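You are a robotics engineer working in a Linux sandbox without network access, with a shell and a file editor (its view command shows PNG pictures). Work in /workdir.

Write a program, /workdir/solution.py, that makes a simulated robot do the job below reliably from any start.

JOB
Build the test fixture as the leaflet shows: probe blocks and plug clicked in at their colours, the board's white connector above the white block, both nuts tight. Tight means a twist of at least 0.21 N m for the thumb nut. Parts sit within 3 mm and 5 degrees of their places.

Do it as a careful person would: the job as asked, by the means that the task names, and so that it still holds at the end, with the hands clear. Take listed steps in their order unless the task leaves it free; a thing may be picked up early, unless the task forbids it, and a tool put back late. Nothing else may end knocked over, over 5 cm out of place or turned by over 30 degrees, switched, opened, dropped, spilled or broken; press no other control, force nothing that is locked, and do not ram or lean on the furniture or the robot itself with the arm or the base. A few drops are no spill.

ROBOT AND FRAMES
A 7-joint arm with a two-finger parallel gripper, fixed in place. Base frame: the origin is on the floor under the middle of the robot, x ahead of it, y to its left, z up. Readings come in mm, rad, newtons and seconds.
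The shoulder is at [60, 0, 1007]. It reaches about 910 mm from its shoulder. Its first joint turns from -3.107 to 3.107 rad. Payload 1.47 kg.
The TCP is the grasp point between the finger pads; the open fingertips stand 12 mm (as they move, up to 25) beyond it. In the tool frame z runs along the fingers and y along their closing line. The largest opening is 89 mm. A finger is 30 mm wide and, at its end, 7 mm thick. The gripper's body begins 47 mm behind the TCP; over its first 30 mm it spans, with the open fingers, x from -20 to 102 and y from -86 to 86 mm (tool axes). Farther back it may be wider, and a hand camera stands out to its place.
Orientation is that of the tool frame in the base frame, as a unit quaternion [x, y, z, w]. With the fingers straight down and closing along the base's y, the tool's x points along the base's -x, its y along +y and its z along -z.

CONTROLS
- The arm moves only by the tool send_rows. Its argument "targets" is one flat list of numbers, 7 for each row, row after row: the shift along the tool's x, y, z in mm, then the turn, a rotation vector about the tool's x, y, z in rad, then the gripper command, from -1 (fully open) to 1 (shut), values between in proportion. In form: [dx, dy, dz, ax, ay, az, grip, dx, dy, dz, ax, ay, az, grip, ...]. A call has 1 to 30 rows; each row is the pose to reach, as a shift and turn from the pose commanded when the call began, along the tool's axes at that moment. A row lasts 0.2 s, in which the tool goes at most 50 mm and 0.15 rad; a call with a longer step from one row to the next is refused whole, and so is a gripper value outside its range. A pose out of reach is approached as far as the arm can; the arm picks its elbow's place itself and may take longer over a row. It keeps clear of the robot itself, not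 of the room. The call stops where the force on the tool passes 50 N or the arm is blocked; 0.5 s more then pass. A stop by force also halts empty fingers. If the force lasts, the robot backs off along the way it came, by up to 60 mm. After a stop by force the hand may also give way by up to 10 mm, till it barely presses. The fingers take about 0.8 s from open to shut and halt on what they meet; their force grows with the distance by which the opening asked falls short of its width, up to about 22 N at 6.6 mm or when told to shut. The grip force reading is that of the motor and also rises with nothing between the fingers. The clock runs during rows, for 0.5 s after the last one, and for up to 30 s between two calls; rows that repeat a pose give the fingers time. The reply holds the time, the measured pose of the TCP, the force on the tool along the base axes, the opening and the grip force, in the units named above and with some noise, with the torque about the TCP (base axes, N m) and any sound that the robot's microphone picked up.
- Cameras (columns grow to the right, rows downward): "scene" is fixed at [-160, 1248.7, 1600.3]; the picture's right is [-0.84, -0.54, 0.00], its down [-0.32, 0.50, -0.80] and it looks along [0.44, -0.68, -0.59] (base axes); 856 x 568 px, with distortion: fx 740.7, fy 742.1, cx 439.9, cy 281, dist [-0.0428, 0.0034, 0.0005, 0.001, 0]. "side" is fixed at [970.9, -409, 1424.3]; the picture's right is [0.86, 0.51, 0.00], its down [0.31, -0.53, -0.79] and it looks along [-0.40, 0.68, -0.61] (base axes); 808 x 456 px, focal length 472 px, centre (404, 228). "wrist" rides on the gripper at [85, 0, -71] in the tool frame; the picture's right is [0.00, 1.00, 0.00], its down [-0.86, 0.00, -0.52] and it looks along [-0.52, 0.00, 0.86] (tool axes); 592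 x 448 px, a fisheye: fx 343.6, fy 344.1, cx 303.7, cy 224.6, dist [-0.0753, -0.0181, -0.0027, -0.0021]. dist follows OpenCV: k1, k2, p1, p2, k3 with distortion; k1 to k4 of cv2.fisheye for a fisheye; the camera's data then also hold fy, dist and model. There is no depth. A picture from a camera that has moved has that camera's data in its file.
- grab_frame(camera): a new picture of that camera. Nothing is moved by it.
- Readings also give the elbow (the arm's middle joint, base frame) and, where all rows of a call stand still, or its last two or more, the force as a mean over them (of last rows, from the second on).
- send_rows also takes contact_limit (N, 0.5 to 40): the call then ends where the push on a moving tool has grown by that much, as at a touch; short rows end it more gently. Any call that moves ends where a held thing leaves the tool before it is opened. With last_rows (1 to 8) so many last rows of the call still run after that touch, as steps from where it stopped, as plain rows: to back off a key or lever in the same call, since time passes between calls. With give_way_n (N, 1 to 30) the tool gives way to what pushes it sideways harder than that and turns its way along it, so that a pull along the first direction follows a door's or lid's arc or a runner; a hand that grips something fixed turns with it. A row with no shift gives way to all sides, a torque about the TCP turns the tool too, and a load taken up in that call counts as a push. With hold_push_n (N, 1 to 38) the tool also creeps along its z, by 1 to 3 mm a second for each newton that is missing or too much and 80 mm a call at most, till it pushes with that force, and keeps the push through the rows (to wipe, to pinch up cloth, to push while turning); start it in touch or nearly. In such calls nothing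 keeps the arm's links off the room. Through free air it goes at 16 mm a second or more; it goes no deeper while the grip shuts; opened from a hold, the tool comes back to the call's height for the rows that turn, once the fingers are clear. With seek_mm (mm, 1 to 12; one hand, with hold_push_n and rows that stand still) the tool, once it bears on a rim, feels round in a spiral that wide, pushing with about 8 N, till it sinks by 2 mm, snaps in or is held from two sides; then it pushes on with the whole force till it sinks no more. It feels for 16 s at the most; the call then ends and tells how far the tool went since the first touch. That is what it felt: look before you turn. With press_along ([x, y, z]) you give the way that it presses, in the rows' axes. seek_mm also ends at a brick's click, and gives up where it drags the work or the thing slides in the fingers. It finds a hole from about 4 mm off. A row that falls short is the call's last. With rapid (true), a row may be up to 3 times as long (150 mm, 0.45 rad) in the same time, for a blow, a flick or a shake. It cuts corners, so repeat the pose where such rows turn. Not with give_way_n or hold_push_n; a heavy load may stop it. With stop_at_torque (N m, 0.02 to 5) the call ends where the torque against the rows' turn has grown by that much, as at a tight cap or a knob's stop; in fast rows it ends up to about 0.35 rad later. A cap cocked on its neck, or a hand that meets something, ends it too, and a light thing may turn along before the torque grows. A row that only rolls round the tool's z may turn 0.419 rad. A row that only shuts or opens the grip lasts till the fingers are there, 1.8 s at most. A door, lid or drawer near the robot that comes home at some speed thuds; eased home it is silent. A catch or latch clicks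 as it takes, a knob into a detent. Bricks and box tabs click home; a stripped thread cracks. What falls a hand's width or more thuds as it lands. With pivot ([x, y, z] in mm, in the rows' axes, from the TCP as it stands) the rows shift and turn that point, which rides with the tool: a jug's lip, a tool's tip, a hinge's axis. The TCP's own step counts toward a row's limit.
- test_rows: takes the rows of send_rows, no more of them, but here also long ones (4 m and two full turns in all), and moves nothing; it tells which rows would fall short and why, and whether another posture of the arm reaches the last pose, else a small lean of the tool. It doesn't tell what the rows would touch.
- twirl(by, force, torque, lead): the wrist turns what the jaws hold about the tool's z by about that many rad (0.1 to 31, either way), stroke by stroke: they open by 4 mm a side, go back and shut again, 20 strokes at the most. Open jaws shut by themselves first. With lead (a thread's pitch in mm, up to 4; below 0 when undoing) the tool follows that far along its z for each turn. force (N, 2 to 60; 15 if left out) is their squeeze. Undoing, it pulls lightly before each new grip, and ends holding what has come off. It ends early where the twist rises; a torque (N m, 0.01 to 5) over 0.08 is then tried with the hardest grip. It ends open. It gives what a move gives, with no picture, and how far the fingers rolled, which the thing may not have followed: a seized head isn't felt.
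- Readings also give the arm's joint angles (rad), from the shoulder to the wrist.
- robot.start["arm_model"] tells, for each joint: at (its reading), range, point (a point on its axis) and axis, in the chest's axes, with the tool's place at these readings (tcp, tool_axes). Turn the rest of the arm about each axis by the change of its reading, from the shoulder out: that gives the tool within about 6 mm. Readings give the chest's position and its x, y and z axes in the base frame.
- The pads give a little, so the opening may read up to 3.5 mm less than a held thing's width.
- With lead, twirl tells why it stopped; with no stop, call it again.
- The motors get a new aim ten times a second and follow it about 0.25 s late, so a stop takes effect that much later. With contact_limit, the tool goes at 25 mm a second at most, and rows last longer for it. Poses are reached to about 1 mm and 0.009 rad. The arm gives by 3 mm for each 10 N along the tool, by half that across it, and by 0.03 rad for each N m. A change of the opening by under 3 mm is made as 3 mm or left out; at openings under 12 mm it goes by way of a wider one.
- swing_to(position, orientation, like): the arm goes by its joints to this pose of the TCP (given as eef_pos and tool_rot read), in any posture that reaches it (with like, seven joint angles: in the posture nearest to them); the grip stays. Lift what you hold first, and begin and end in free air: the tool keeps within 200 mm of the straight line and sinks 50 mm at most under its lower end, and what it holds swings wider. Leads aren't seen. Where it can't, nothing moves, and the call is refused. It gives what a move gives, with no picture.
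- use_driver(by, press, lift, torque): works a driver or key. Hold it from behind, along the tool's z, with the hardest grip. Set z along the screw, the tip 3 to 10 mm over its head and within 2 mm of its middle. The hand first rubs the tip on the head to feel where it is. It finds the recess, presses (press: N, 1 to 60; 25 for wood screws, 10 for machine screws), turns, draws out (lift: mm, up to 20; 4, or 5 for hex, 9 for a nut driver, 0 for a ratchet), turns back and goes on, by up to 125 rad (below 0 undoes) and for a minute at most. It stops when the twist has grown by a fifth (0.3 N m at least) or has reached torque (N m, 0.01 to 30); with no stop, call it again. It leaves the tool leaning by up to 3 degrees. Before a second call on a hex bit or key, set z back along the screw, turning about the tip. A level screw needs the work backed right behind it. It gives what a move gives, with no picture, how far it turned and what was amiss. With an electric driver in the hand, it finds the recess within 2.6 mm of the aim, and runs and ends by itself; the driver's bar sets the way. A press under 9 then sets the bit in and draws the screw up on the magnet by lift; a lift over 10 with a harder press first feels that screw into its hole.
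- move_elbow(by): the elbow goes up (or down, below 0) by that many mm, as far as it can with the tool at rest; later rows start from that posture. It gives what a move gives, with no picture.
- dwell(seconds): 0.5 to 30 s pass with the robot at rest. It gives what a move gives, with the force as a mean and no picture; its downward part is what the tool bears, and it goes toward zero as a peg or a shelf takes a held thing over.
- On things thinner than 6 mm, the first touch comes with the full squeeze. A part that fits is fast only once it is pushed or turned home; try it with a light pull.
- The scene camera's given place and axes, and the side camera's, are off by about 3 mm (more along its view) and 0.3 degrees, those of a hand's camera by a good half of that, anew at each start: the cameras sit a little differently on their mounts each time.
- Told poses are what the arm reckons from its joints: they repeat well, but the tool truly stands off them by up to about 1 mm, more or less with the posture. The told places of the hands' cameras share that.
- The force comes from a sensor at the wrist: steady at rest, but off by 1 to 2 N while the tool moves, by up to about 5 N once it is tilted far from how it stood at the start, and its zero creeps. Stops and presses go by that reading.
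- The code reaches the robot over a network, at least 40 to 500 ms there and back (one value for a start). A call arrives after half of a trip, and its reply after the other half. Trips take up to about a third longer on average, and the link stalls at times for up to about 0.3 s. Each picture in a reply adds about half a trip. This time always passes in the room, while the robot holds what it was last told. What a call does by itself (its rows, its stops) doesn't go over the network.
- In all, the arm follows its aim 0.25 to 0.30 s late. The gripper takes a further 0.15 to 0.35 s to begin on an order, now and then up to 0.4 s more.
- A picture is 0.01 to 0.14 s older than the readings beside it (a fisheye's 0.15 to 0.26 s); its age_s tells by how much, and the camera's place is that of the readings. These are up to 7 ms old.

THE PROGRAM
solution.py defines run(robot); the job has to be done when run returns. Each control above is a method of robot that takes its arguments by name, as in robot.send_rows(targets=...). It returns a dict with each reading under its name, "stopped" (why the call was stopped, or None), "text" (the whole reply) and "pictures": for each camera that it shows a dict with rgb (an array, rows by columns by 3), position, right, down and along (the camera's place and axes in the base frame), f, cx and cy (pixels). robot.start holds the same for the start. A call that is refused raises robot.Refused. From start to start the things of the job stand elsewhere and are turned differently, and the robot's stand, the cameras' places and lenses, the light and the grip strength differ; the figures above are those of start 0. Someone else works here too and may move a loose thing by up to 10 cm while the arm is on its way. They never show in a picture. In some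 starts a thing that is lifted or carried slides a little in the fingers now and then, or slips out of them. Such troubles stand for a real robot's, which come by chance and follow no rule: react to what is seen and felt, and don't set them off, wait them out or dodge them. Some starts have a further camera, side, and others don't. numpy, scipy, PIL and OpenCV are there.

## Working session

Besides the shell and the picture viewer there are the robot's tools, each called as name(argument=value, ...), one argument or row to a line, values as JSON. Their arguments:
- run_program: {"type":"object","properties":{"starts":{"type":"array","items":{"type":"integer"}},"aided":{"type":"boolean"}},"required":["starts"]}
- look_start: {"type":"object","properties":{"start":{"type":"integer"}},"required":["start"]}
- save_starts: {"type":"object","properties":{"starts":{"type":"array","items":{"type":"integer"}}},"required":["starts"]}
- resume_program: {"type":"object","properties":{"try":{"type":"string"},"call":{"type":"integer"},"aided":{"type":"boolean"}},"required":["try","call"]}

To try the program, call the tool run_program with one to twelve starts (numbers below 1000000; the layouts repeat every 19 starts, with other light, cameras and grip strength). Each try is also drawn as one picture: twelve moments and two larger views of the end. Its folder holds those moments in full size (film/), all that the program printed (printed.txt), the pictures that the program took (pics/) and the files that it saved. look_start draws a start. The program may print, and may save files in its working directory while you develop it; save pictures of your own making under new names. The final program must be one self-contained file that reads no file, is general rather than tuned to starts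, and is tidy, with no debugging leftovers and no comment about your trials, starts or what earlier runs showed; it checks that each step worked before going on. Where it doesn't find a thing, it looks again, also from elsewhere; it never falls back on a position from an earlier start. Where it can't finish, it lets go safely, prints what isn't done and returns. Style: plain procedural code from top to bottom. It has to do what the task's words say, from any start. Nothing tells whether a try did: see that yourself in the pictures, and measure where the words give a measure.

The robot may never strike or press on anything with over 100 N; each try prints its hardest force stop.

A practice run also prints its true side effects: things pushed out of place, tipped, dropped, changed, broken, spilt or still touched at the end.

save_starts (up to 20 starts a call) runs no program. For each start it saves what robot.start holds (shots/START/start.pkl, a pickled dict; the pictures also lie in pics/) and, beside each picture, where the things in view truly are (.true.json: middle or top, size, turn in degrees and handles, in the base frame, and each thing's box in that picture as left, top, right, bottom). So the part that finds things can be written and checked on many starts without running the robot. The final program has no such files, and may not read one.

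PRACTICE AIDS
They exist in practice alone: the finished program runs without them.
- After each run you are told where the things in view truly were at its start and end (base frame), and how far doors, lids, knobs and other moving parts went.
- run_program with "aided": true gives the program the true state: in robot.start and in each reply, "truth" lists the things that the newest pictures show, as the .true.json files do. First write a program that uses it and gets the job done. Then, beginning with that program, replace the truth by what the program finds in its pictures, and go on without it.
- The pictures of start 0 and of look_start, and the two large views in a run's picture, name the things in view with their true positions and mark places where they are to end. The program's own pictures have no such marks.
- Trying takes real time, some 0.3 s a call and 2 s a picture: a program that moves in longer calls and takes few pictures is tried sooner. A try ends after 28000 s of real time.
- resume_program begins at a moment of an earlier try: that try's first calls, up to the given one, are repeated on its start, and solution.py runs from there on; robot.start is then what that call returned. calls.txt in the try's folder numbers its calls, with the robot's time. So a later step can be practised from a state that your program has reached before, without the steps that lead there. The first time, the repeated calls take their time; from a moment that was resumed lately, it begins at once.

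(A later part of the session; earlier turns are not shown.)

View /workdir/tmp/m0.png

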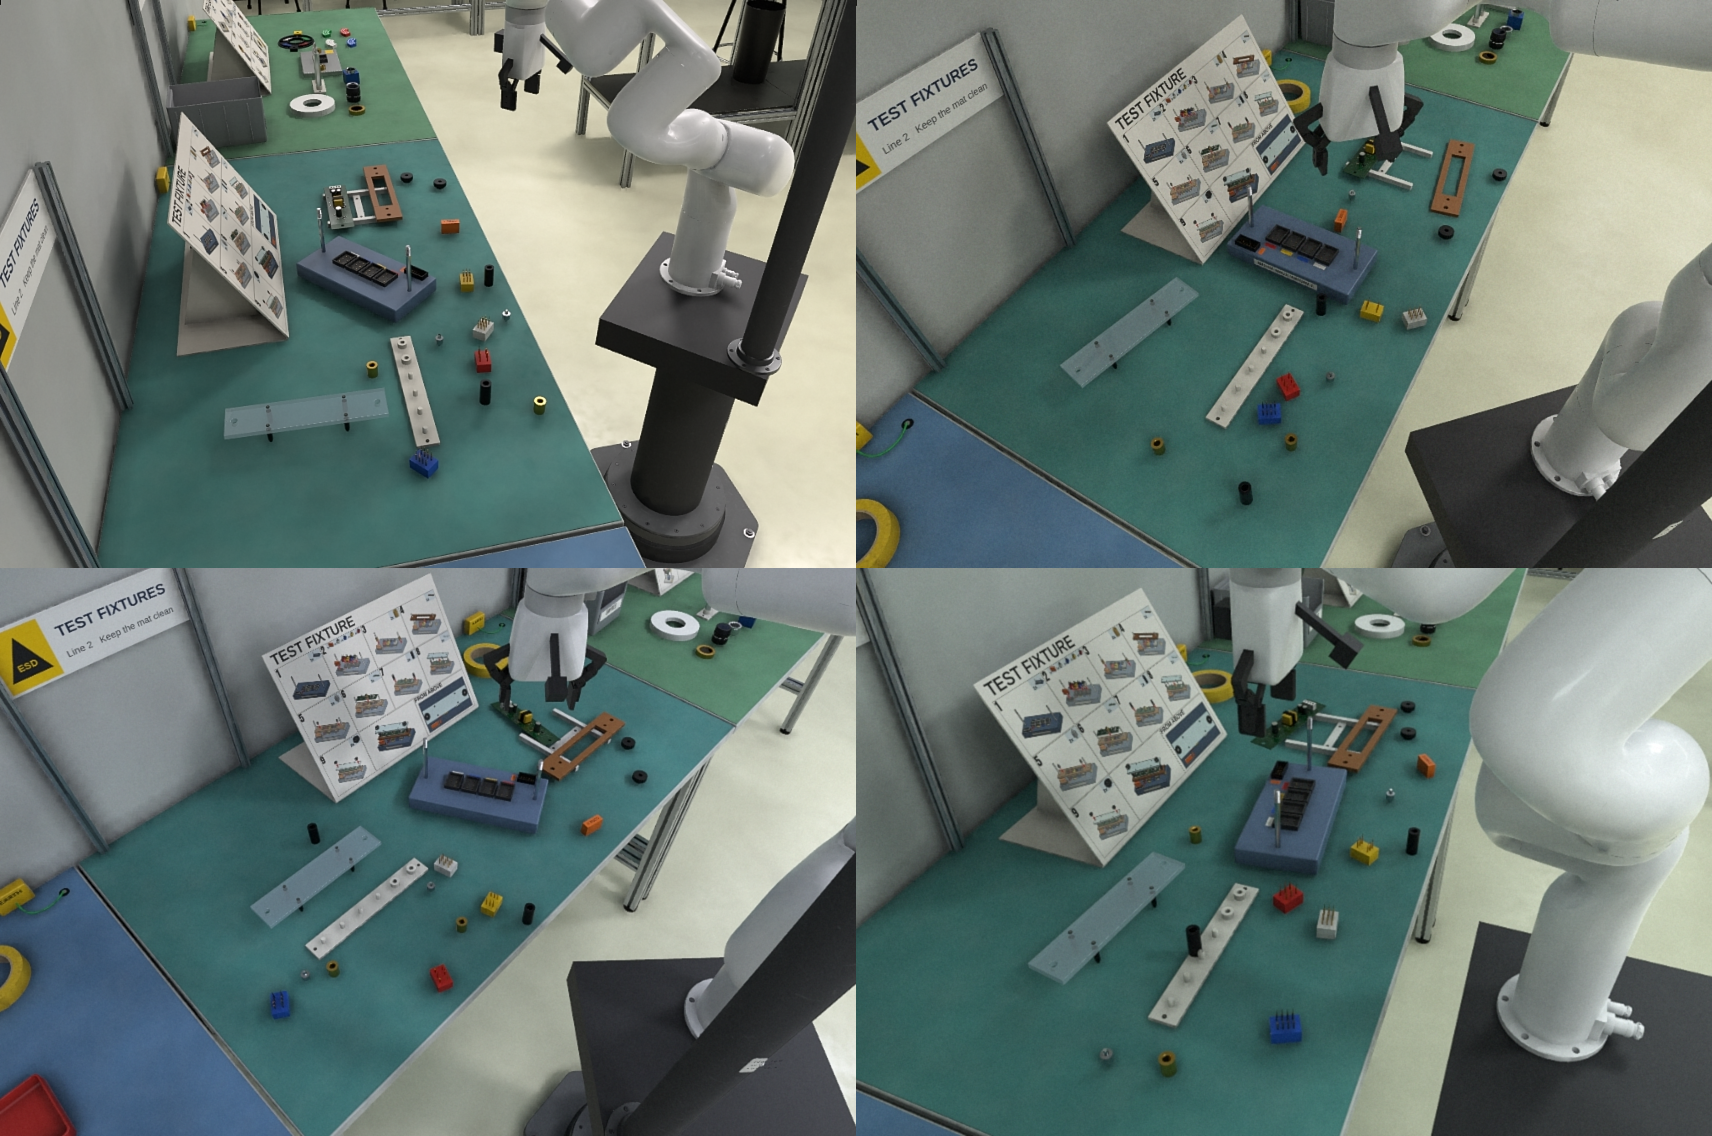

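View /workdir/tmp/m1.png

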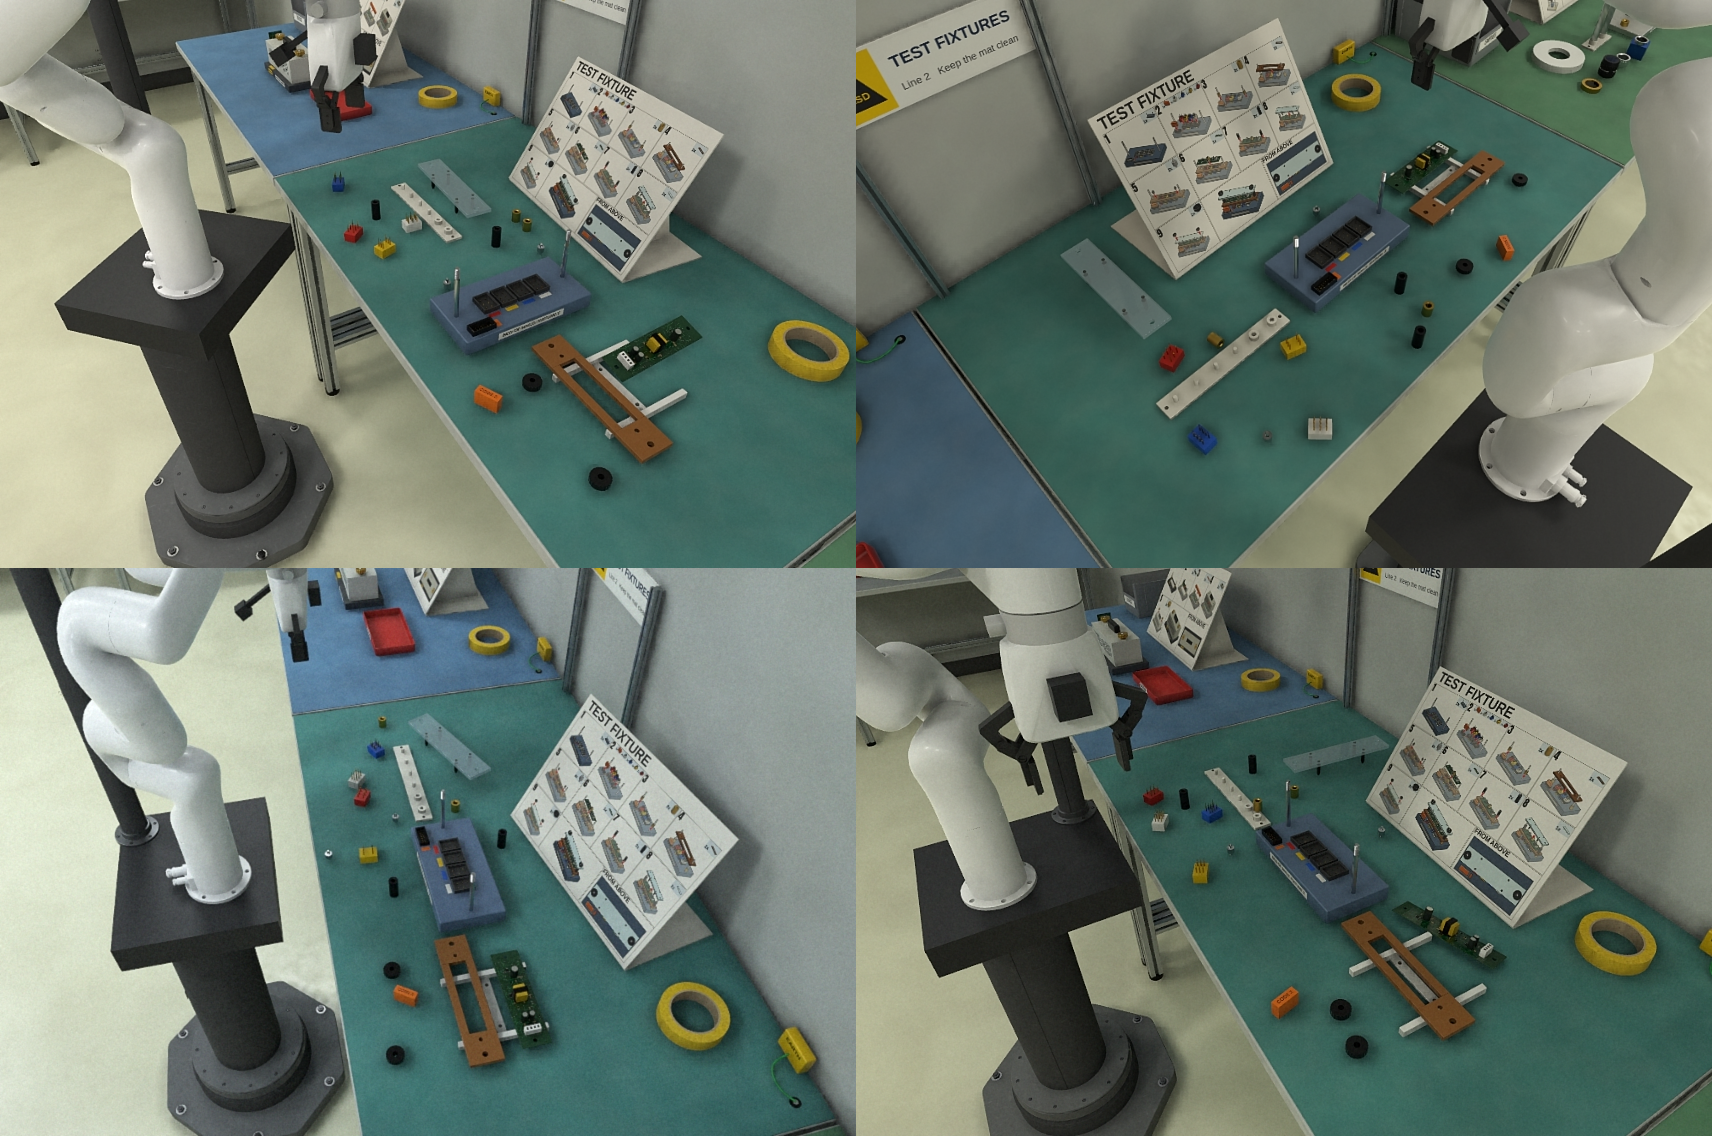

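View /workdir/tmp/m2.png

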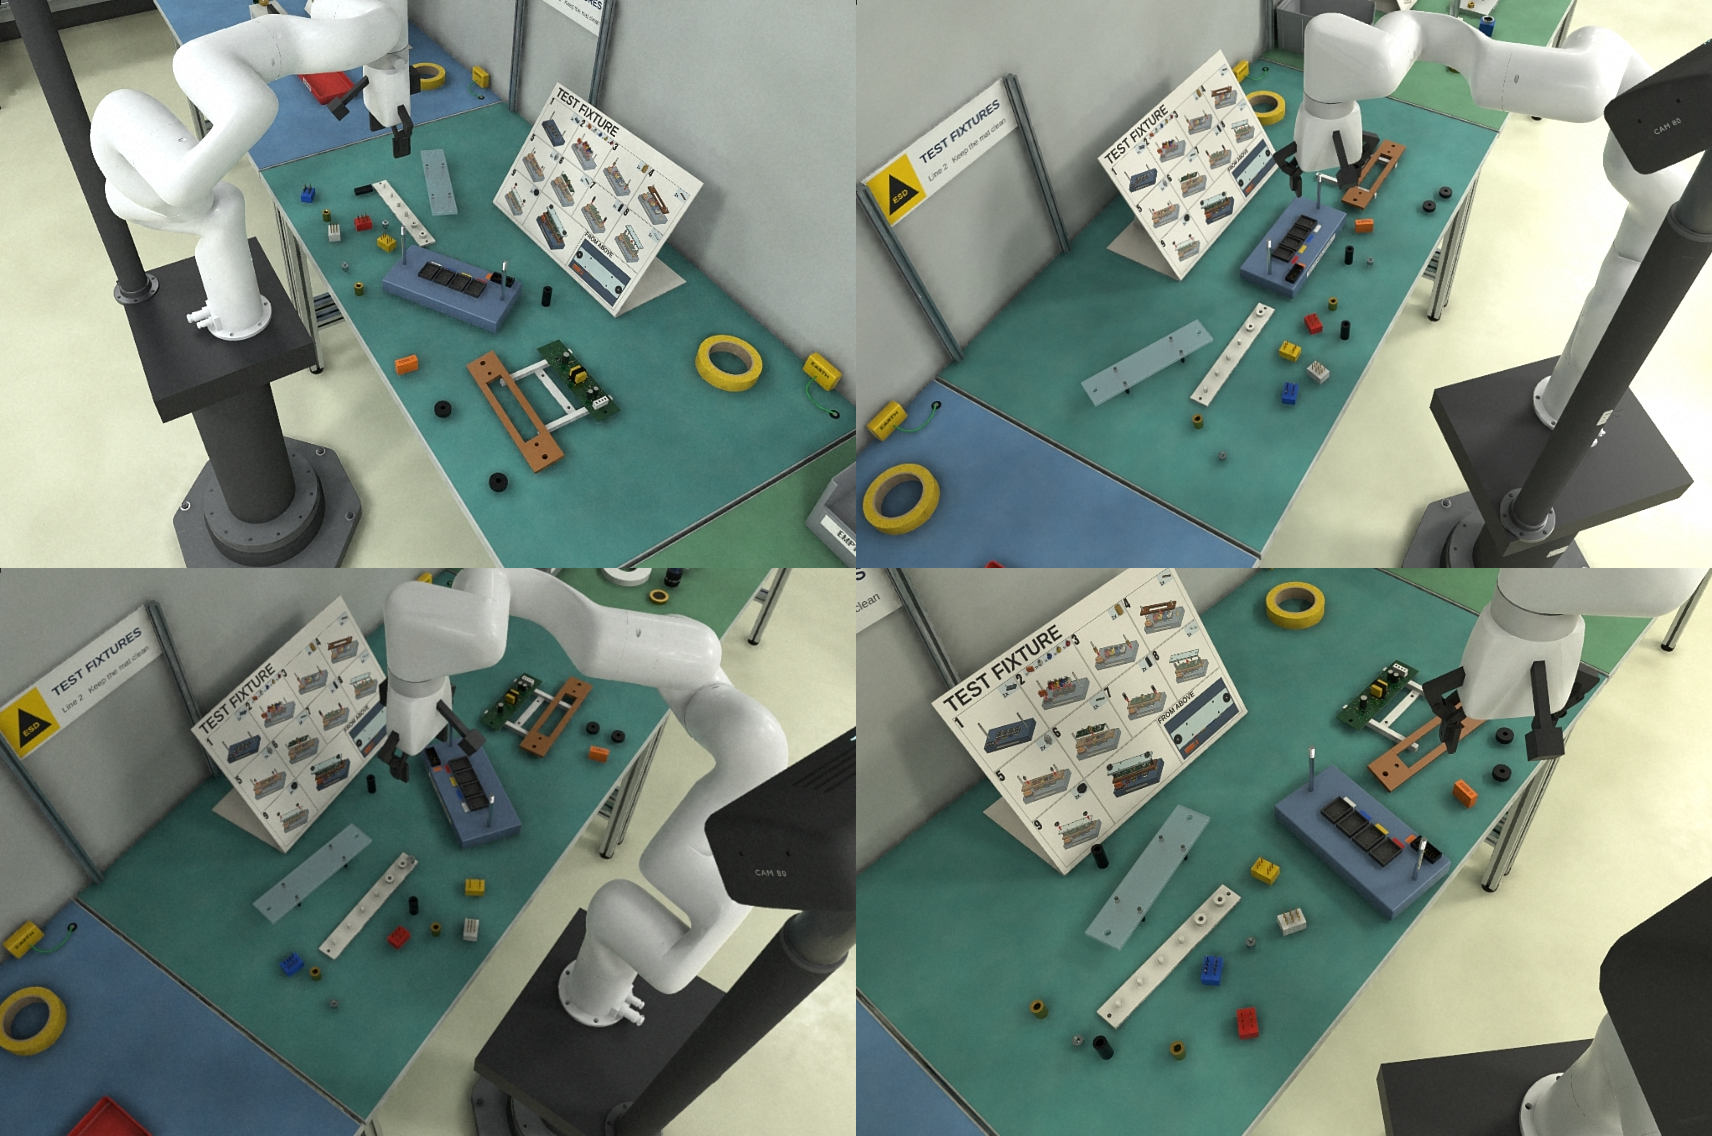

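```bash
cd /workdir; cat > tmp/truth.py <<'E'
import json
def truth(s):
    th=[]
    for c in ['scene','side','wrist']:
        try: d=json.load(open(f'/workdir/shots/{s}/pics/000_{c}.true.json'))
        except Exception as e: continue
        for t in d['things']:
            if not any(t['name']==u['name'] and t['centre']==u['centre'] for u in th): th.append(t)
    return th
E
python3 -c "
import sys; sys.path.insert(0,'tmp')
from truth import *
import numpy as np
for s in range(19):
    th=truth(s)
    o=[]
    for t in th:
        if t['name'] in('brown carrier plate','sample board','clear pressure plate') or t['tilt'] or t['foot_top_z'][0]!=740:
            o.append('%s %s y%d t%d'%(t['name'].split()[1][:5],[int(x) for x in t['centre']],t['yaw'],t['tilt']))
    r=[np.hypot(t['centre'][0]-60,t['centre'][1]) for t in th]
    print(s,o,int(min(r)),int(max(r)))
"
```

```text
0 ['carri [754, 79, 756] y-45 t0', 'board [800, 178, 764] y-45 t0', 'press [436, 699, 757] y-136 t0'] 395 793
1 ['carri [682, -107, 744] y-35 t0', 'board [800, 36, 764] y-45 t0', 'press [450, 589, 757] y-58 t0'] 319 740
2 ['carri [665, 114, 756] y-45 t0', 'board [757, 225, 758] y34 t8', 'press [326, 633, 757] y-45 t0'] 333 749
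3 ['carri [436, -538, 756] y-93 t0', 'board [590, -550, 760] y-106 t5', 'press [613, 47, 757] y82 t0', 'black [492, 54, 766] y169 t0'] 292 763
4 ['carri [807, -98, 756] y-45 t0', 'board [892, 29, 758] y-133 t14', 'press [461, 403, 757] y-49 t0'] 320 832
5 ['carri [451, -390, 756] y-90 t0', 'board [541, -390, 764] y-90 t0', 'press [712, 236, 757] y0 t0', 'brass [519, 178, 748] y-84 t90'] 232 693
6 ['carri [456, -372, 756] y-90 t0', 'board [541, -390, 764] y-90 t0', 'press [580, 262, 757] y-68 t0'] 215 619
7 ['carri [570, 485, 756] y0 t0', 'board [539, 601, 758] y17 t15', 'press [0, 740, 757] y-92 t0', 'brass [81, 497, 757] y145 t0'] 309 768
8 ['carri [406, -440, 752] y-93 t16', 'board [541, -440, 764] y-90 t0', 'press [590, 174, 757] y-111 t0', 'black [434, 250, 748] y85 t90'] 233 651
9 ['carri [736, 114, 756] y-45 t0', 'board [845, 179, 761] y-78 t6', 'press [354, 703, 757] y109 t0'] 424 805
10 ['carri [435, -507, 756] y-86 t0', 'board [541, -490, 764] y-90 t0', 'press [597, 107, 757] y82 t0', 'pin [471, -24, 758] y180 t0'] 239 686
11 ['carri [681, 41, 752] y-55 t16', 'board [800, 107, 764] y-45 t0', 'press [463, 499, 757] y147 t0'] 416 747
12 ['carri [609, 83, 750] y-34 t13', 'board [694, 213, 764] y-45 t0', 'press [380, 701, 757] y-133 t0'] 365 770
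13 ['carri [451, -475, 756] y-93 t0', 'board [541, -490, 764] y-90 t0', 'press [647, 130, 757] y-165 t0'] 246 686
14 ['carri [451, -440, 756] y-90 t0', 'board [576, -431, 763] y-108 t12', 'press [651, 230, 757] y103 t0'] 257 672
15 ['carri [665, 114, 756] y-45 t0', 'board [767, 150, 763] y117 t7', 'press [395, 751, 757] y-95 t0'] 373 822
16 ['carri [665, 114, 756] y-45 t0', 'board [741, 185, 764] y130 t0', 'press [340, 642, 757] y132 t0', 'black [218, 595, 766] y120 t0'] 391 705
17 ['carri [661, 42, 756] y-46 t0', 'board [729, 107, 764] y-45 t0', 'press [391, 645, 757] y-49 t0'] 317 724
18 ['carri [424, -408, 754] y-92 t12', 'board [573, -375, 760] y119 t5', 'press [581, 268, 757] y88 t0'] 280 635
```

```bash
cd /workdir; cat > tmp/geo.py <<'E'
import numpy as np, cv2, pickle, json
from scipy.spatial.transform import Rotation as Rot
def project(c, P):
    P=np.asarray(P,float); d=P-np.asarray(c['position'])
    x=d@np.asarray(c['right']); y=d@np.asarray(c['down']); z=d@np.asarray(c['along'])
    k=c.get('dist'); m=c.get('model')
    if m=='fisheye':
        r=np.hypot(x,y)+1e-9; t=np.arctan2(r,z); t2=t*t
        s=t*(1+t2*(k[0]+t2*(k[1]+t2*(k[2]+t2*k[3]))))/r
        a,b=x*s,y*s
    else:
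        a,b=x/z,y/z
        if k is not None:
            r2=a*a+b*b; g=1+r2*(k[0]+r2*(k[1]+r2*k[4]))
            a,b=a*g+2*k[2]*a*b+k[3]*(r2+2*a*a), b*g+k[2]*(r2+2*b*b)+2*k[3]*a*b
    return np.stack([c['cx']+c['f']*a,c['cy']+c.get('fy',c['f'])*b],-1)
def ray(c,uv):
    uv=np.asarray(uv,float).reshape(-1,1,2)
    K=np.array([[c['f'],0,c['cx']],[0,c.get('fy',c['f']),c['cy']],[0,0,1]])
    if c.get('model')=='fisheye': n=cv2.fisheye.undistortPoints(uv,K,np.array(c['dist'],float))
    else: n=cv2.undistortPoints(uv,K,np.array(c.get('dist',[0]*5),float))
    n=n.reshape(-1,2)
    d=n[:,:1]*np.asarray(c['right'])+n[:,1:]*np.asarray(c['down'])+np.asarray(c['along'])
    return d/np.linalg.norm(d,axis=1,keepdims=True)
def onz(c,uv,z):
    d=ray(c,uv); p=np.asarray(c['position'])
    return p+d*((z-p[2])/d[:,2:])
def tri(obs):
    A=np.zeros((3,3));b=np.zeros(3)
    for c,uv in obs:
        d=ray(c,uv)[0];M=np.eye(3)-np.outer(d,d);A+=M;b+=M@np.asarray(c['position'])
    return np.linalg.solve(A,b)
def start(s): return pickle.load(open(f'/workdir/shots/{s}/start.pkl','rb'))
E
python3 -c "
import sys; sys.path.insert(0,'tmp')
from geo import *
p=start(0)['pictures']
print(onz(p['scene'],[[288,337],[275,232],[178,355]],740))
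print(onz(p['side'],[[553,309],[478,215],[636,290]],740))
print(tri([(p['scene'],[167,226]),(p['side'],[538,92])]),tri([(p['scene'],[184,114]),(p['side'],[655,164])]))
"
cat > solution.py <<'E'
import numpy as np, os, sys, pickle, time
from scipy.spatial.transform import Rotation as Rot
def run(robot):
    print(os.getcwd(), os.path.exists('/workdir/tmp/geo.py'), sys.version, os.cpu_count())
    print([a for a in dir(robot) if not a.startswith('_')])
    r=robot.grab_frame(camera='wrist'); print(r['text'], list(r), list(r['pictures']))
    r=robot.send_rows(targets=[0,0,-10,0,0,0,-1]); print(r['text'], list(r), list(r['pictures']))
    r=robot.test_rows(targets=[0,0,-10,0,0,0,-1, -600,0,0,0,0,0,-1]); print(r)
    r=robot.dwell(seconds=0.5); print(r['text'], list(r), list(r['pictures']))
    try:
        import torch; print('torch')
    except Exception as e: print(e)
E
pip list 2>/dev/null; which gcc g++ cc clang
```

```text
[[608.2134459  558.78977105 740.        ]
 [866.59139991 316.15471836 740.        ]
 [736.33469917 698.90249862 740.        ]]
[[ 899.03537286  281.2598425   740.        ]
 [ 648.77901101  493.9419685   740.        ]
 [1028.86426199  418.08015603  740.        ]]
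[ 697.79093781  678.424531   1002.6699064 ] [ 977.80782446  403.74881481 1021.20245307]which: no gcc in (/usr/local/sbin:/usr/local/bin:/usr/sbin:/usr/bin:/sbin:/bin)
which: no g++ in (/usr/local/sbin:/usr/local/bin:/usr/sbin:/usr/bin:/sbin:/bin)
which: no cc in (/usr/local/sbin:/usr/local/bin:/usr/sbin:/usr/bin:/sbin:/bin)
which: no clang in (/usr/local/sbin:/usr/local/bin:/usr/sbin:/usr/bin:/sbin:/bin)
```

run_program(
  starts=[0],
  aided=true,
)

```text
start 0: the program ran to its end; ended at 2 s after 4 calls; force stops 0; side effects: none; picture: runs/002_start0/film.png
truly, at the start (base frame, mm): fixture base middle [585.0, 359.0, 805.0], turned -3.0 degrees; brown carrier plate middle [754.0, 79.0, 756.0], turned -45.0 degrees; sample board middle [800.0, 178.0, 764.0], turned -45.0 degrees; clear pressure plate middle [436.0, 699.0, 757.0], turned -136.0 degrees; short brass spacer middle [423.0, 554.0, 751.0], turned 25.0 degrees; long black spacer middle [235.0, 506.0, 760.0], turned 98.0 degrees; locating pin middle [369.0, 433.0, 752.0], turned -165.0 degrees; short brass spacer middle [153.0, 478.0, 751.0], turned 83.0 degrees; long black spacer middle [385.0, 233.0, 760.0], turned -157.0 degrees; locating pin middle [303.0, 312.0, 752.0], turned -114.0 degrees; red probe block middle [279.0, 437.0, 759.0], turned -142.0 degrees; yellow probe block middle [416.0, 263.0, 759.0], turned -144.0 degrees; blue probe block middle [243.0, 670.0, 759.0], turned -94.0 degrees; white probe block middle [320.0, 366.0, 759.0], turned 4.0 degrees; orange coding plug middle [546.0, 116.0, 753.0], turned 38.0 degrees; thumb nut middle [668.0, -34.0, 748.0], turned -138.0 degrees
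truly, at the end (base frame, mm): fixture base middle [585.0, 359.0, 805.0], turned -3.0 degrees; brown carrier plate middle [754.0, 79.0, 756.0], turned -45.0 degrees; sample board middle [800.0, 178.0, 764.0], turned -45.0 degrees; clear pressure plate middle [436.0, 699.0, 757.0], turned -136.0 degrees; short brass spacer middle [423.0, 554.0, 751.0], turned 25.0 degrees; long black spacer middle [235.0, 506.0, 760.0], turned 98.0 degrees; locating pin middle [369.0, 433.0, 752.0], turned -165.0 degrees; short brass spacer middle [153.0, 478.0, 751.0], turned 83.0 degrees; long black spacer middle [385.0, 233.0, 760.0], turned -157.0 degrees; locating pin middle [303.0, 312.0, 752.0], turned -114.0 degrees; red probe block middle [279.0, 437.0, 759.0], turned -142.0 degrees; yellow probe block middle [416.0, 263.0, 759.0], turned -144.0 degrees; blue probe block middle [243.0, 670.0, 759.0], turned -94.0 degrees; white probe block middle [320.0, 366.0, 759.0], turned 4.0 degrees; orange coding plug middle [546.0, 116.0, 753.0], turned 38.0 degrees; thumb nut middle [668.0, -34.0, 748.0], turned -138.0 degrees
plate', 'centre': [436.0, 699.0, 757.0], 'size': [244.0, 56.0, 34.0], 'yaw': -136.0, 'tilt': 0, 'foot_top_z': [740.0, 774.0]}, {'name': 'short brass spacer', 'centre': [423.0, 554.0, 751.0], 'size': [18.0, 18.0, 22.0], 'yaw': 25.0, 'tilt': 0, 'foot_top_z': [740.0, 762.0]}, {'name': 'long black spacer', 'centre': [235.0, 506.0, 760.0], 'size': [18.0, 18.0, 40.0], 'yaw': 98.0, 'tilt': 0, 'foot_top_z': [740.0, 780.0]}, {'name': 'locating pin', 'centre': [369.0, 433.0, 752.0], 'size': [14.0, 14.0, 25.0], 'yaw': -165.0, 'tilt': 0, 'foot_top_z': [740.0, 765.0]}, {'name': 'short brass spacer', 'centre': [153.0, 478.0, 751.0], 'size': [18.0, 18.0, 22.0], 'yaw': 83.0, 'tilt':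 0, 'foot_top_z': [740.0, 762.0]}, {'name': 'long black spacer', 'centre': [385.0, 233.0, 760.0], 'size': [18.0, 18.0, 40.0], 'yaw': -157.0, 'tilt': 0, 'foot_top_z': [740.0, 780.0]}, {'name': 'locating pin', 'centre': [303.0, 312.0, 752.0], 'size': [14.0, 14.0, 25.0], 'yaw': -114.0, 'tilt': 0, 'foot_top_z': [740.0, 765.0]}, {'name': 'red probe block', 'centre': [279.0, 437.0, 759.0], 'size': [24.0, 34.0, 38.0], 'yaw': -142.0, 'tilt': 0, 'foot_top_z': [740.0, 778.0]}, {'name': 'yellow probe block', 'centre': [416.0, 263.0, 759.0], 'size': [24.0, 34.0, 38.0], 'yaw': -144.0, 'tilt': 0, 'foot_top_z': [740.0, 778.0]}, {'name': 'blue probe block', 'centre': [243.0, 670.0, 759.0], 'size': [24.0, 34.0, 38.0], 'yaw': -94.0, 'tilt': 0, 'foot_top_z': [740.0, 778.0]}, {'name': 'white probe block', 'centre': [320.0, 366.0, 759.0], 'size': [24.0, 34.0, 38.0], 'yaw': 4.0, 'tilt': 0, 'foot_top_z': [740.0, 778.0]}, {'name': 'orange coding plug', 'centre': [546.0, 116.0, 753.0], 'size': [38.0, 14.0, 26.0], 'yaw': 38.0, 'tilt': 0, 'foot_top_z': [740.0, 766.0]}, {'name': 'thumb nut', 'centre': [668.0, -34.0, 748.0], 'size': [30.0, 30.0, 16.0], 'yaw': -138.0, 'tilt': 0, 'foot_top_z': [740.0, 756.0]}], 'pictures': {}}
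time_s: 2.3
eef_pos: [462.6, -9.8, 1031.3]
tool_rot: [-0.001, 1.0, 0.0, 0.0]
force: [0.0, 0.0, -0.1]
mean force: [0.0, -0.1, -0.08]
ft_torque: [-0.01, 0.0, -0.01]
width: 88.8
gripper_force: 0.1
joint angles: [1.456, 1.052, -2.087, 2.04, 0.871, 1.731, 2.356]
elbow: [132.9, 235.1, 1174.9]
chest position: [-0.1, -0.2, 1006.9]
chest axes: [[1.0, 0.0, 0.0], [0.0, 1.0, 0.0], [0.0, 0.0, 1.0]] ['stopped', 'text', 'time_s', 'eef_pos', 'tool_rot', 'force', 'mean force', 'ft_torque', 'width', 'gripper_force', 'joint angles', 'elbow', 'chest position', 'chest axes', 'truth', 'pictures'] []
No module named 'torch'
```

```bash
cd /workdir; ls -R runs/002_start0 | head -50; cut -c1-600 runs/002_start0/printed.txt | head -60; cat runs/002_start0/calls.txt; python3 -c "
import pkgutil; print([m.name for m in pkgutil.iter_modules() if 'site-packages' in str(m.module_finder)])"
```

```text
runs/002_start0:
calls.txt
film
film.png
pics
printed.txt
solution.py

runs/002_start0/film:
00_0s.png
01_0s.png
02_0s.png
03_0s.png
04_0s.png
05_0s.png
06_2s.png
07_2s.png
08_2s.png
09_2s.png
10_2s.png
11_2s.png

runs/002_start0/pics:
000_scene.json
000_scene.png
000_side.json
000_side.png
000_wrist.json
000_wrist.png
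001_wrist.json
001_wrist.png
/workdir/runs/002_start0 True 3.13.15 (main, Aug  5 2026, 12:25:43) [GCC 15.3.0] 2
['Refused', 'start']
taken ['stopped', 'text', 'taken', 'truth', 'pictures'] ['wrist']
time_s: 1.1
eef_pos: [462.6, -9.9, 1031.2]
tool_rot: [-0.001, 1.0, 0.0, 0.0]
force: [0.0, -0.1, -0.1]
ft_torque: [0.01, 0.0, -0.02]
width: 88.8
gripper_force: 0.2
joint angles: [1.456, 1.052, -2.089, 2.042, 0.871, 1.73, 2.356]
elbow: [132.9, 235.1, 1174.9]
joints allow a turn about the tool's z of: [0.873, -6.109]
chest position: [-0.1, -0.2, 1006.9]
chest axes: [[1.0, 0.0, 0.0], [0.0, 1.0, 0.0], [0.0, 0.0, 1.0]] ['stopped', 'text', 'time_s', 'eef_pos', 'tool_rot', 'force', 'ft_torque', 'width', 'gripper_force', 'joint angles', 'elbow', "joints allow a turn about the tool's z of", 'chest position', 'chest axes', 'truth', 'pictures'] []
{'stopped': None, 'text': 'would fall short: row 2 (row 2: the arm is stretched; short by 341.0 mm and 0.0 rad; no clear posture reaches the last pose from here)', 'would fall short': 'row 2 (row 2: the arm is stretched; short by 341.0 mm and 0.0 rad; no clear posture reaches the last pose from here)', 'truth': [{'name': 'fixture base', 'centre': [585.0, 359.0, 805.0], 'size': [250.0, 124.0, 130.0], 'yaw': -3.0, 'tilt': 0, 'foot_top_z': [740.0, 870.0]}, {'name': 'brown carrier plate', 'centre': [754.0, 79.0, 756.0], 'size': [244.0, 56.0, 8.0], 'yaw': -45.0, 'tilt': 0, 'foot_top_z': [752.0, 760
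time_s: 2.3
eef_pos: [462.6, -9.8, 1031.3]
tool_rot: [-0.001, 1.0, 0.0, 0.0]
force: [0.0, 0.0, -0.1]
mean force: [0.0, -0.1, -0.08]
ft_torque: [-0.01, 0.0, -0.01]
width: 88.8
gripper_force: 0.1
joint angles: [1.456, 1.052, -2.087, 2.04, 0.871, 1.731, 2.356]
elbow: [132.9, 235.1, 1174.9]
chest position: [-0.1, -0.2, 1006.9]
chest axes: [[1.0, 0.0, 0.0], [0.0, 1.0, 0.0], [0.0, 0.0, 1.0]] ['stopped', 'text', 'time_s', 'eef_pos', 'tool_rot', 'force', 'mean force', 'ft_torque', 'width', 'gripper_force', 'joint angles', 'elbow', 'chest position', 'chest axes', 'truth', 'pictures'] []
No module named 'torch'
1 0.1 s grab_frame
2 1.1 s send_rows
3 1.2 s test_rows
4 2.3 s dwell
['OpenGL', 'PIL', 'absl', 'etils', 'fsspec', 'glfw', 'importlib_resources', 'mujoco', 'numpy', 'scipy', 'typing_extensions', 'zipp']
```

```bash
cd /workdir; cat > tmp/dev.py <<'E'
import numpy as np, cv2, pickle, json
from scipy.spatial.transform import Rotation as Rot
from geo import *
class A:
    def __init__(s,robot):
        s.robot=robot; s.r=robot.start; s.g=-1 if s.r['width']>80 else 1; s.n=0
        s.sync()
    def sync(s):
        s.p=np.array(s.r['eef_pos'],float); s.R=Rot.from_quat(s.r['tool_rot'])
    def meas(s): return np.array(s.r['eef_pos'],float), Rot.from_quat(s.r['tool_rot'])
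    def rows(s,poses,**kw):
        t=[]
        for p,R,g in poses:
            t+=list(s.R.inv().apply(p-s.p))+list((s.R.inv()*R).as_rotvec())+[g]
        s.r=s.robot.send_rows(targets=[float(x) for x in t],**kw)
        s.p,s.R,s.g=poses[-1]
        if s.r['stopped'] or any(k in kw for k in('hold_push_n','give_way_n')):
            s.sync()
        if s.r['stopped']: print('STOP',s.r['stopped'])
        return s.r
    def go(s,p=None,R=None,g=None,v=45,w=0.14,hold=0,**kw):
        p=s.p if p is None else np.array(p,float); R=s.R if R is None else R; g=s.g if g is None else g
        rv=(s.R.inv()*R).as_rotvec(); n=int(max(1,np.ceil(np.linalg.norm(p-s.p)/v),np.ceil(np.linalg.norm(rv)/w)))
        P=[(s.p+(p-s.p)*i/n,s.R*Rot.from_rotvec(rv*i/n),g) for i in range(1,n+1)]
        P+=[P[-1]]*hold
        while P:
            s.rows(P[:30],**kw); P=P[30:]
            if s.r['stopped']: break
        return s.r
    def pic(s,cam='wrist',name=None):
        r=s.robot.grab_frame(camera=cam); c=r['pictures'][cam]
        s.n+=1
        pickle.dump(dict(c=c,r={k:v for k,v in s.r.items() if k!='pictures'},truth=r.get('truth')),open(f'{name or s.n}.pkl','wb'))
        return c
    def say(s,tag=''):
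        r=s.r
        print(tag,'t',r['time_s'],'p',r['eef_pos'],'err',np.round(np.array(r['eef_pos'])-s.p,1),'rot',np.round((Rot.from_quat(r['tool_rot'])*s.R.inv()).as_rotvec(),3),'F',r.get('mean force',r['force']),'T',r['ft_torque'],'w',r['width'],r['gripper_force'],'q',r['joint angles'],r['stopped'] or '')
def down(h,pitch=0):
    """fingers down; camera looks toward heading h (deg); pitch tilts the fingers toward heading"""
    return Rot.from_euler('z',h,degrees=True)*Rot.from_euler('y',-pitch,degrees=True)*Rot.from_quat([0,1,0,0])
CAM=np.array([85,0,-71.]); ALONG=np.array([-0.517,0,0.856])
def view(target,dist,R):
    return np.array(target,float)-R.apply(ALONG)*dist-R.apply(CAM)
def grip(w): return float(np.clip(1-2*w/89.,-1,1))
E
cat > solution.py <<'E'
import sys; sys.path.insert(0,'/workdir/tmp')
from dev import *
def run(robot):
    a=A(robot)
    a.go([520,200,1050],down(45)); a.say()
    R=down(45,25)
    c=np.array([790,470,870.]); u=np.array([0.707,-0.707,0]); up=np.array([0.4,0.4,0.82])
    a.go(view(c,330,R),R); a.say(); a.pic()
    for du,dv in[(-110,60),(0,60),(110,60),(110,-50),(0,-50),(-110,-50)]:
        a.go(view(c+u*du+up*dv,175,R),R,hold=1); a.say(); a.pic()
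E
```

```text
(no output)
```

run_program(
  starts=[0],
)

```text
start 0: the program ran to its end; ended at 14 s after 15 calls; force stops 0; side effects: none; picture: runs/003_start0/film.png
truly, at the start (base frame, mm): fixture base middle [585.0, 359.0, 805.0], turned -3.0 degrees; brown carrier plate middle [754.0, 79.0, 756.0], turned -45.0 degrees; sample board middle [800.0, 178.0, 764.0], turned -45.0 degrees; clear pressure plate middle [436.0, 699.0, 757.0], turned -136.0 degrees; short brass spacer middle [423.0, 554.0, 751.0], turned 25.0 degrees; long black spacer middle [235.0, 506.0, 760.0], turned 98.0 degrees; locating pin middle [369.0, 433.0, 752.0], turned -165.0 degrees; short brass spacer middle [153.0, 478.0, 751.0], turned 83.0 degrees; long black spacer middle [385.0, 233.0, 760.0], turned -157.0 degrees; locating pin middle [303.0, 312.0, 752.0], turned -114.0 degrees; red probe block middle [279.0, 437.0, 759.0], turned -142.0 degrees; yellow probe block middle [416.0, 263.0, 759.0], turned -144.0 degrees; blue probe block middle [243.0, 670.0, 759.0], turned -94.0 degrees; white probe block middle [320.0, 366.0, 759.0], turned 4.0 degrees; orange coding plug middle [546.0, 116.0, 753.0], turned 38.0 degrees; thumb nut middle [668.0, -34.0, 748.0], turned -138.0 degrees
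truly, at the end (base frame, mm): fixture base middle [585.0, 359.0, 805.0], turned -3.0 degrees; brown carrier plate middle [754.0, 79.0, 756.0], turned -45.0 degrees; sample board middle [800.0, 178.0, 764.0], turned -45.0 degrees; clear pressure plate middle [436.0, 699.0, 757.0], turned -136.0 degrees; short brass spacer middle [423.0, 554.0, 751.0], turned 25.0 degrees; long black spacer middle [235.0, 506.0, 760.0], turned 98.0 degrees; locating pin middle [369.0, 433.0, 752.0], turned -165.0 degrees; short brass spacer middle [153.0, 478.0, 751.0], turned 83.0 degrees; long black spacer middle [385.0, 233.0, 760.0], turned -157.0 degrees; locating pin middle [303.0, 312.0, 752.0], turned -114.0 degrees; red probe block middle [279.0, 437.0, 759.0], turned -142.0 degrees; yellow probe block middle [416.0, 263.0, 759.0], turned -144.0 degrees; blue probe block middle [243.0, 670.0, 759.0], turned -94.0 degrees; white probe block middle [320.0, 366.0, 759.0], turned 4.0 degrees; orange coding plug middle [546.0, 116.0, 753.0], turned 38.0 degrees; thumb nut middle [668.0, -34.0, 748.0], turned -138.0 degrees
 t 1.9 p [519.9, 199.5, 1049.8] err [-0.1 -0.5 -0.2] rot [-0.002  0.006 -0.001] F [-0.1, -0.4, -0.2] T [0.03, -0.02, 0.0] w 88.8 0.1 q [1.557, 0.955, -1.845, 1.632, 0.922, 1.761, 2.133] 
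 t 3.5 p [672.0, 351.8, 1025.9] err [ 0.1 -0.1  0.4] rot [-0.001  0.004  0.001] F [-0.3, -0.3, -0.4] T [0.06, -0.07, 0.01] w 88.8 0.1 q [1.253, 1.052, -1.532, 1.262, 1.381, 1.395, 2.316] 
 t 5.3 p [694.9, 473.9, 1000.2] err [-14.3 -70.8  11.9] rot [0.    0.    0.001] F [0.0, -0.3, -0.2] T [0.05, -0.02, 0.02] w 88.8 0.1 q [0.831, 1.234, -1.351, 0.408, 1.389, 1.386, 2.782] 
 t 6.6 p [702.4, 463.7, 1000.2] err [-84.5  -3.2  11.9] rot [ 0.001 -0.002  0.001] F [-0.1, -0.1, -0.5] T [0.05, -0.04, 0.0] w 88.8 0.0 q [0.789, 1.237, -1.333, 0.372, 1.384, 1.388, 2.779] 
 t 7.8 p [709.8, 454.0, 1000.1] err [-154.9   64.8   11.8] rot [ 0.003 -0.001 -0.001] F [0.1, -0.3, -0.3] T [0.05, 0.0, 0.02] w 88.8 0.0 q [0.766, 1.236, -1.318, 0.363, 1.381, 1.386, 2.766] 
 t 9.6 p [665.6, 410.9, 908.9] err [-155.1   65.7   10.8] rot [ 0.005 -0.003  0.002] F [-0.1, -0.1, -0.2] T [0.02, -0.02, 0.0] w 88.8 0.1 q [1.307, 1.147, -1.318, 1.325, 1.412, 1.129, 2.334] 
 t 11.3 p [587.8, 489.6, 909.3] err [-155.1   66.7   11.2] rot [ 0.003 -0.001  0.002] F [-0.3, 0.0, -0.2] T [0.02, -0.04, -0.01] w 88.8 0.0 q [1.539, 1.152, -1.356, 1.405, 1.386, 1.086, 2.482] 
 t 13.7 p [510.2, 566.6, 909.5] err [-155.    65.9   11.4] rot [ 0.003 -0.001  0.002] F [0.0, -0.4, -0.2] T [0.06, -0.01, 0.02] w 88.8 0.0 q [1.702, 1.187, -1.379, 1.382, 1.349, 1.068, 2.676]
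```

```bash
cd /workdir; ls runs/003_start0 runs/003_start0/pics; cat > tmp/mont.py <<'E'
import sys
from PIL import Image, ImageDraw
out=sys.argv[1]; cols=int(sys.argv[2]); sc=float(sys.argv[3]); fs=sys.argv[4:]
ims=[Image.open(f).convert('RGB') for f in fs]
ims=[i.resize((int(i.width*sc),int(i.height*sc)),Image.LANCZOS) for i in ims]
w=max(i.width for i in ims);h=max(i.height for i in ims)
W=Image.new('RGB',(w*cols,h*((len(ims)+cols-1)//cols)))
for k,i in enumerate(ims):
    ImageDraw.Draw(i).text((3,3),fs[k].split('/')[-1],fill=(255,255,0)); W.paste(i,((k%cols)*w,(k//cols)*h))
W.save(out)
E
python3 tmp/mont.py tmp/v.png 2 1.5 runs/003_start0/pics/00[1-4]_wrist.png
```

```text
runs/003_start0:
1.pkl
2.pkl
3.pkl
4.pkl
5.pkl
6.pkl
7.pkl
calls.txt
film
film.png
pics
printed.txt
solution.py

runs/003_start0/pics:
000_scene.json
000_scene.png
000_side.json
000_side.png
000_wrist.json
000_wrist.png
003_wrist.json
003_wrist.png
006_wrist.json
006_wrist.png
008_wrist.json
008_wrist.png
010_wrist.json
010_wrist.png
012_wrist.json
012_wrist.png
015_wrist.json
015_wrist.png
017_wrist.json
017_wrist.png
```

View /workdir/tmp/v.png

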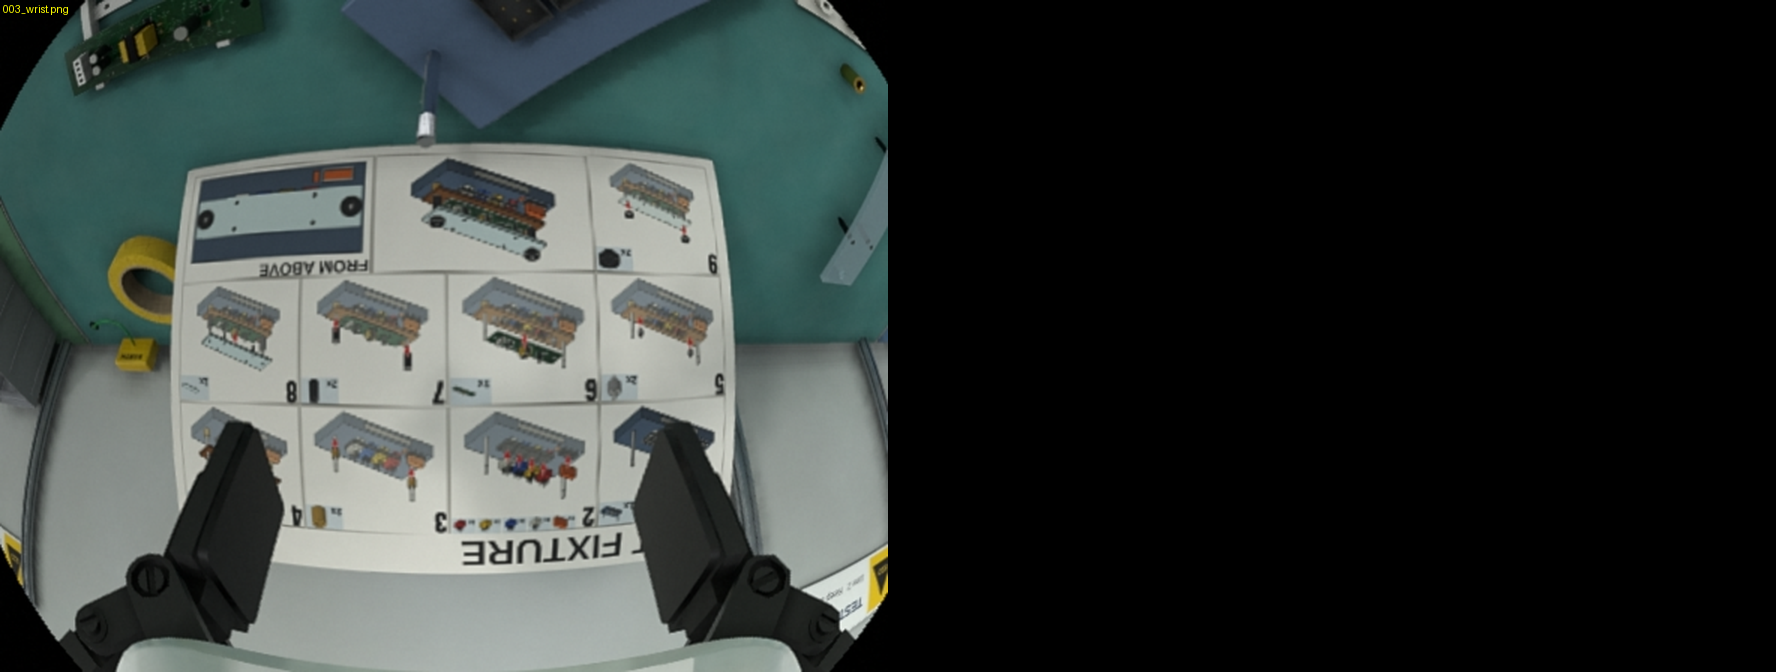

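```bash
cd /workdir; python3 -c "
from PIL import Image
for n in ['008','015','012']:
    i=Image.open(f'runs/003_start0/pics/{n}_wrist.png').rotate(180); i.resize((1480,1120),Image.LANCZOS).save(f'tmp/l{n}.png')
"
```

```text
(no output)
```

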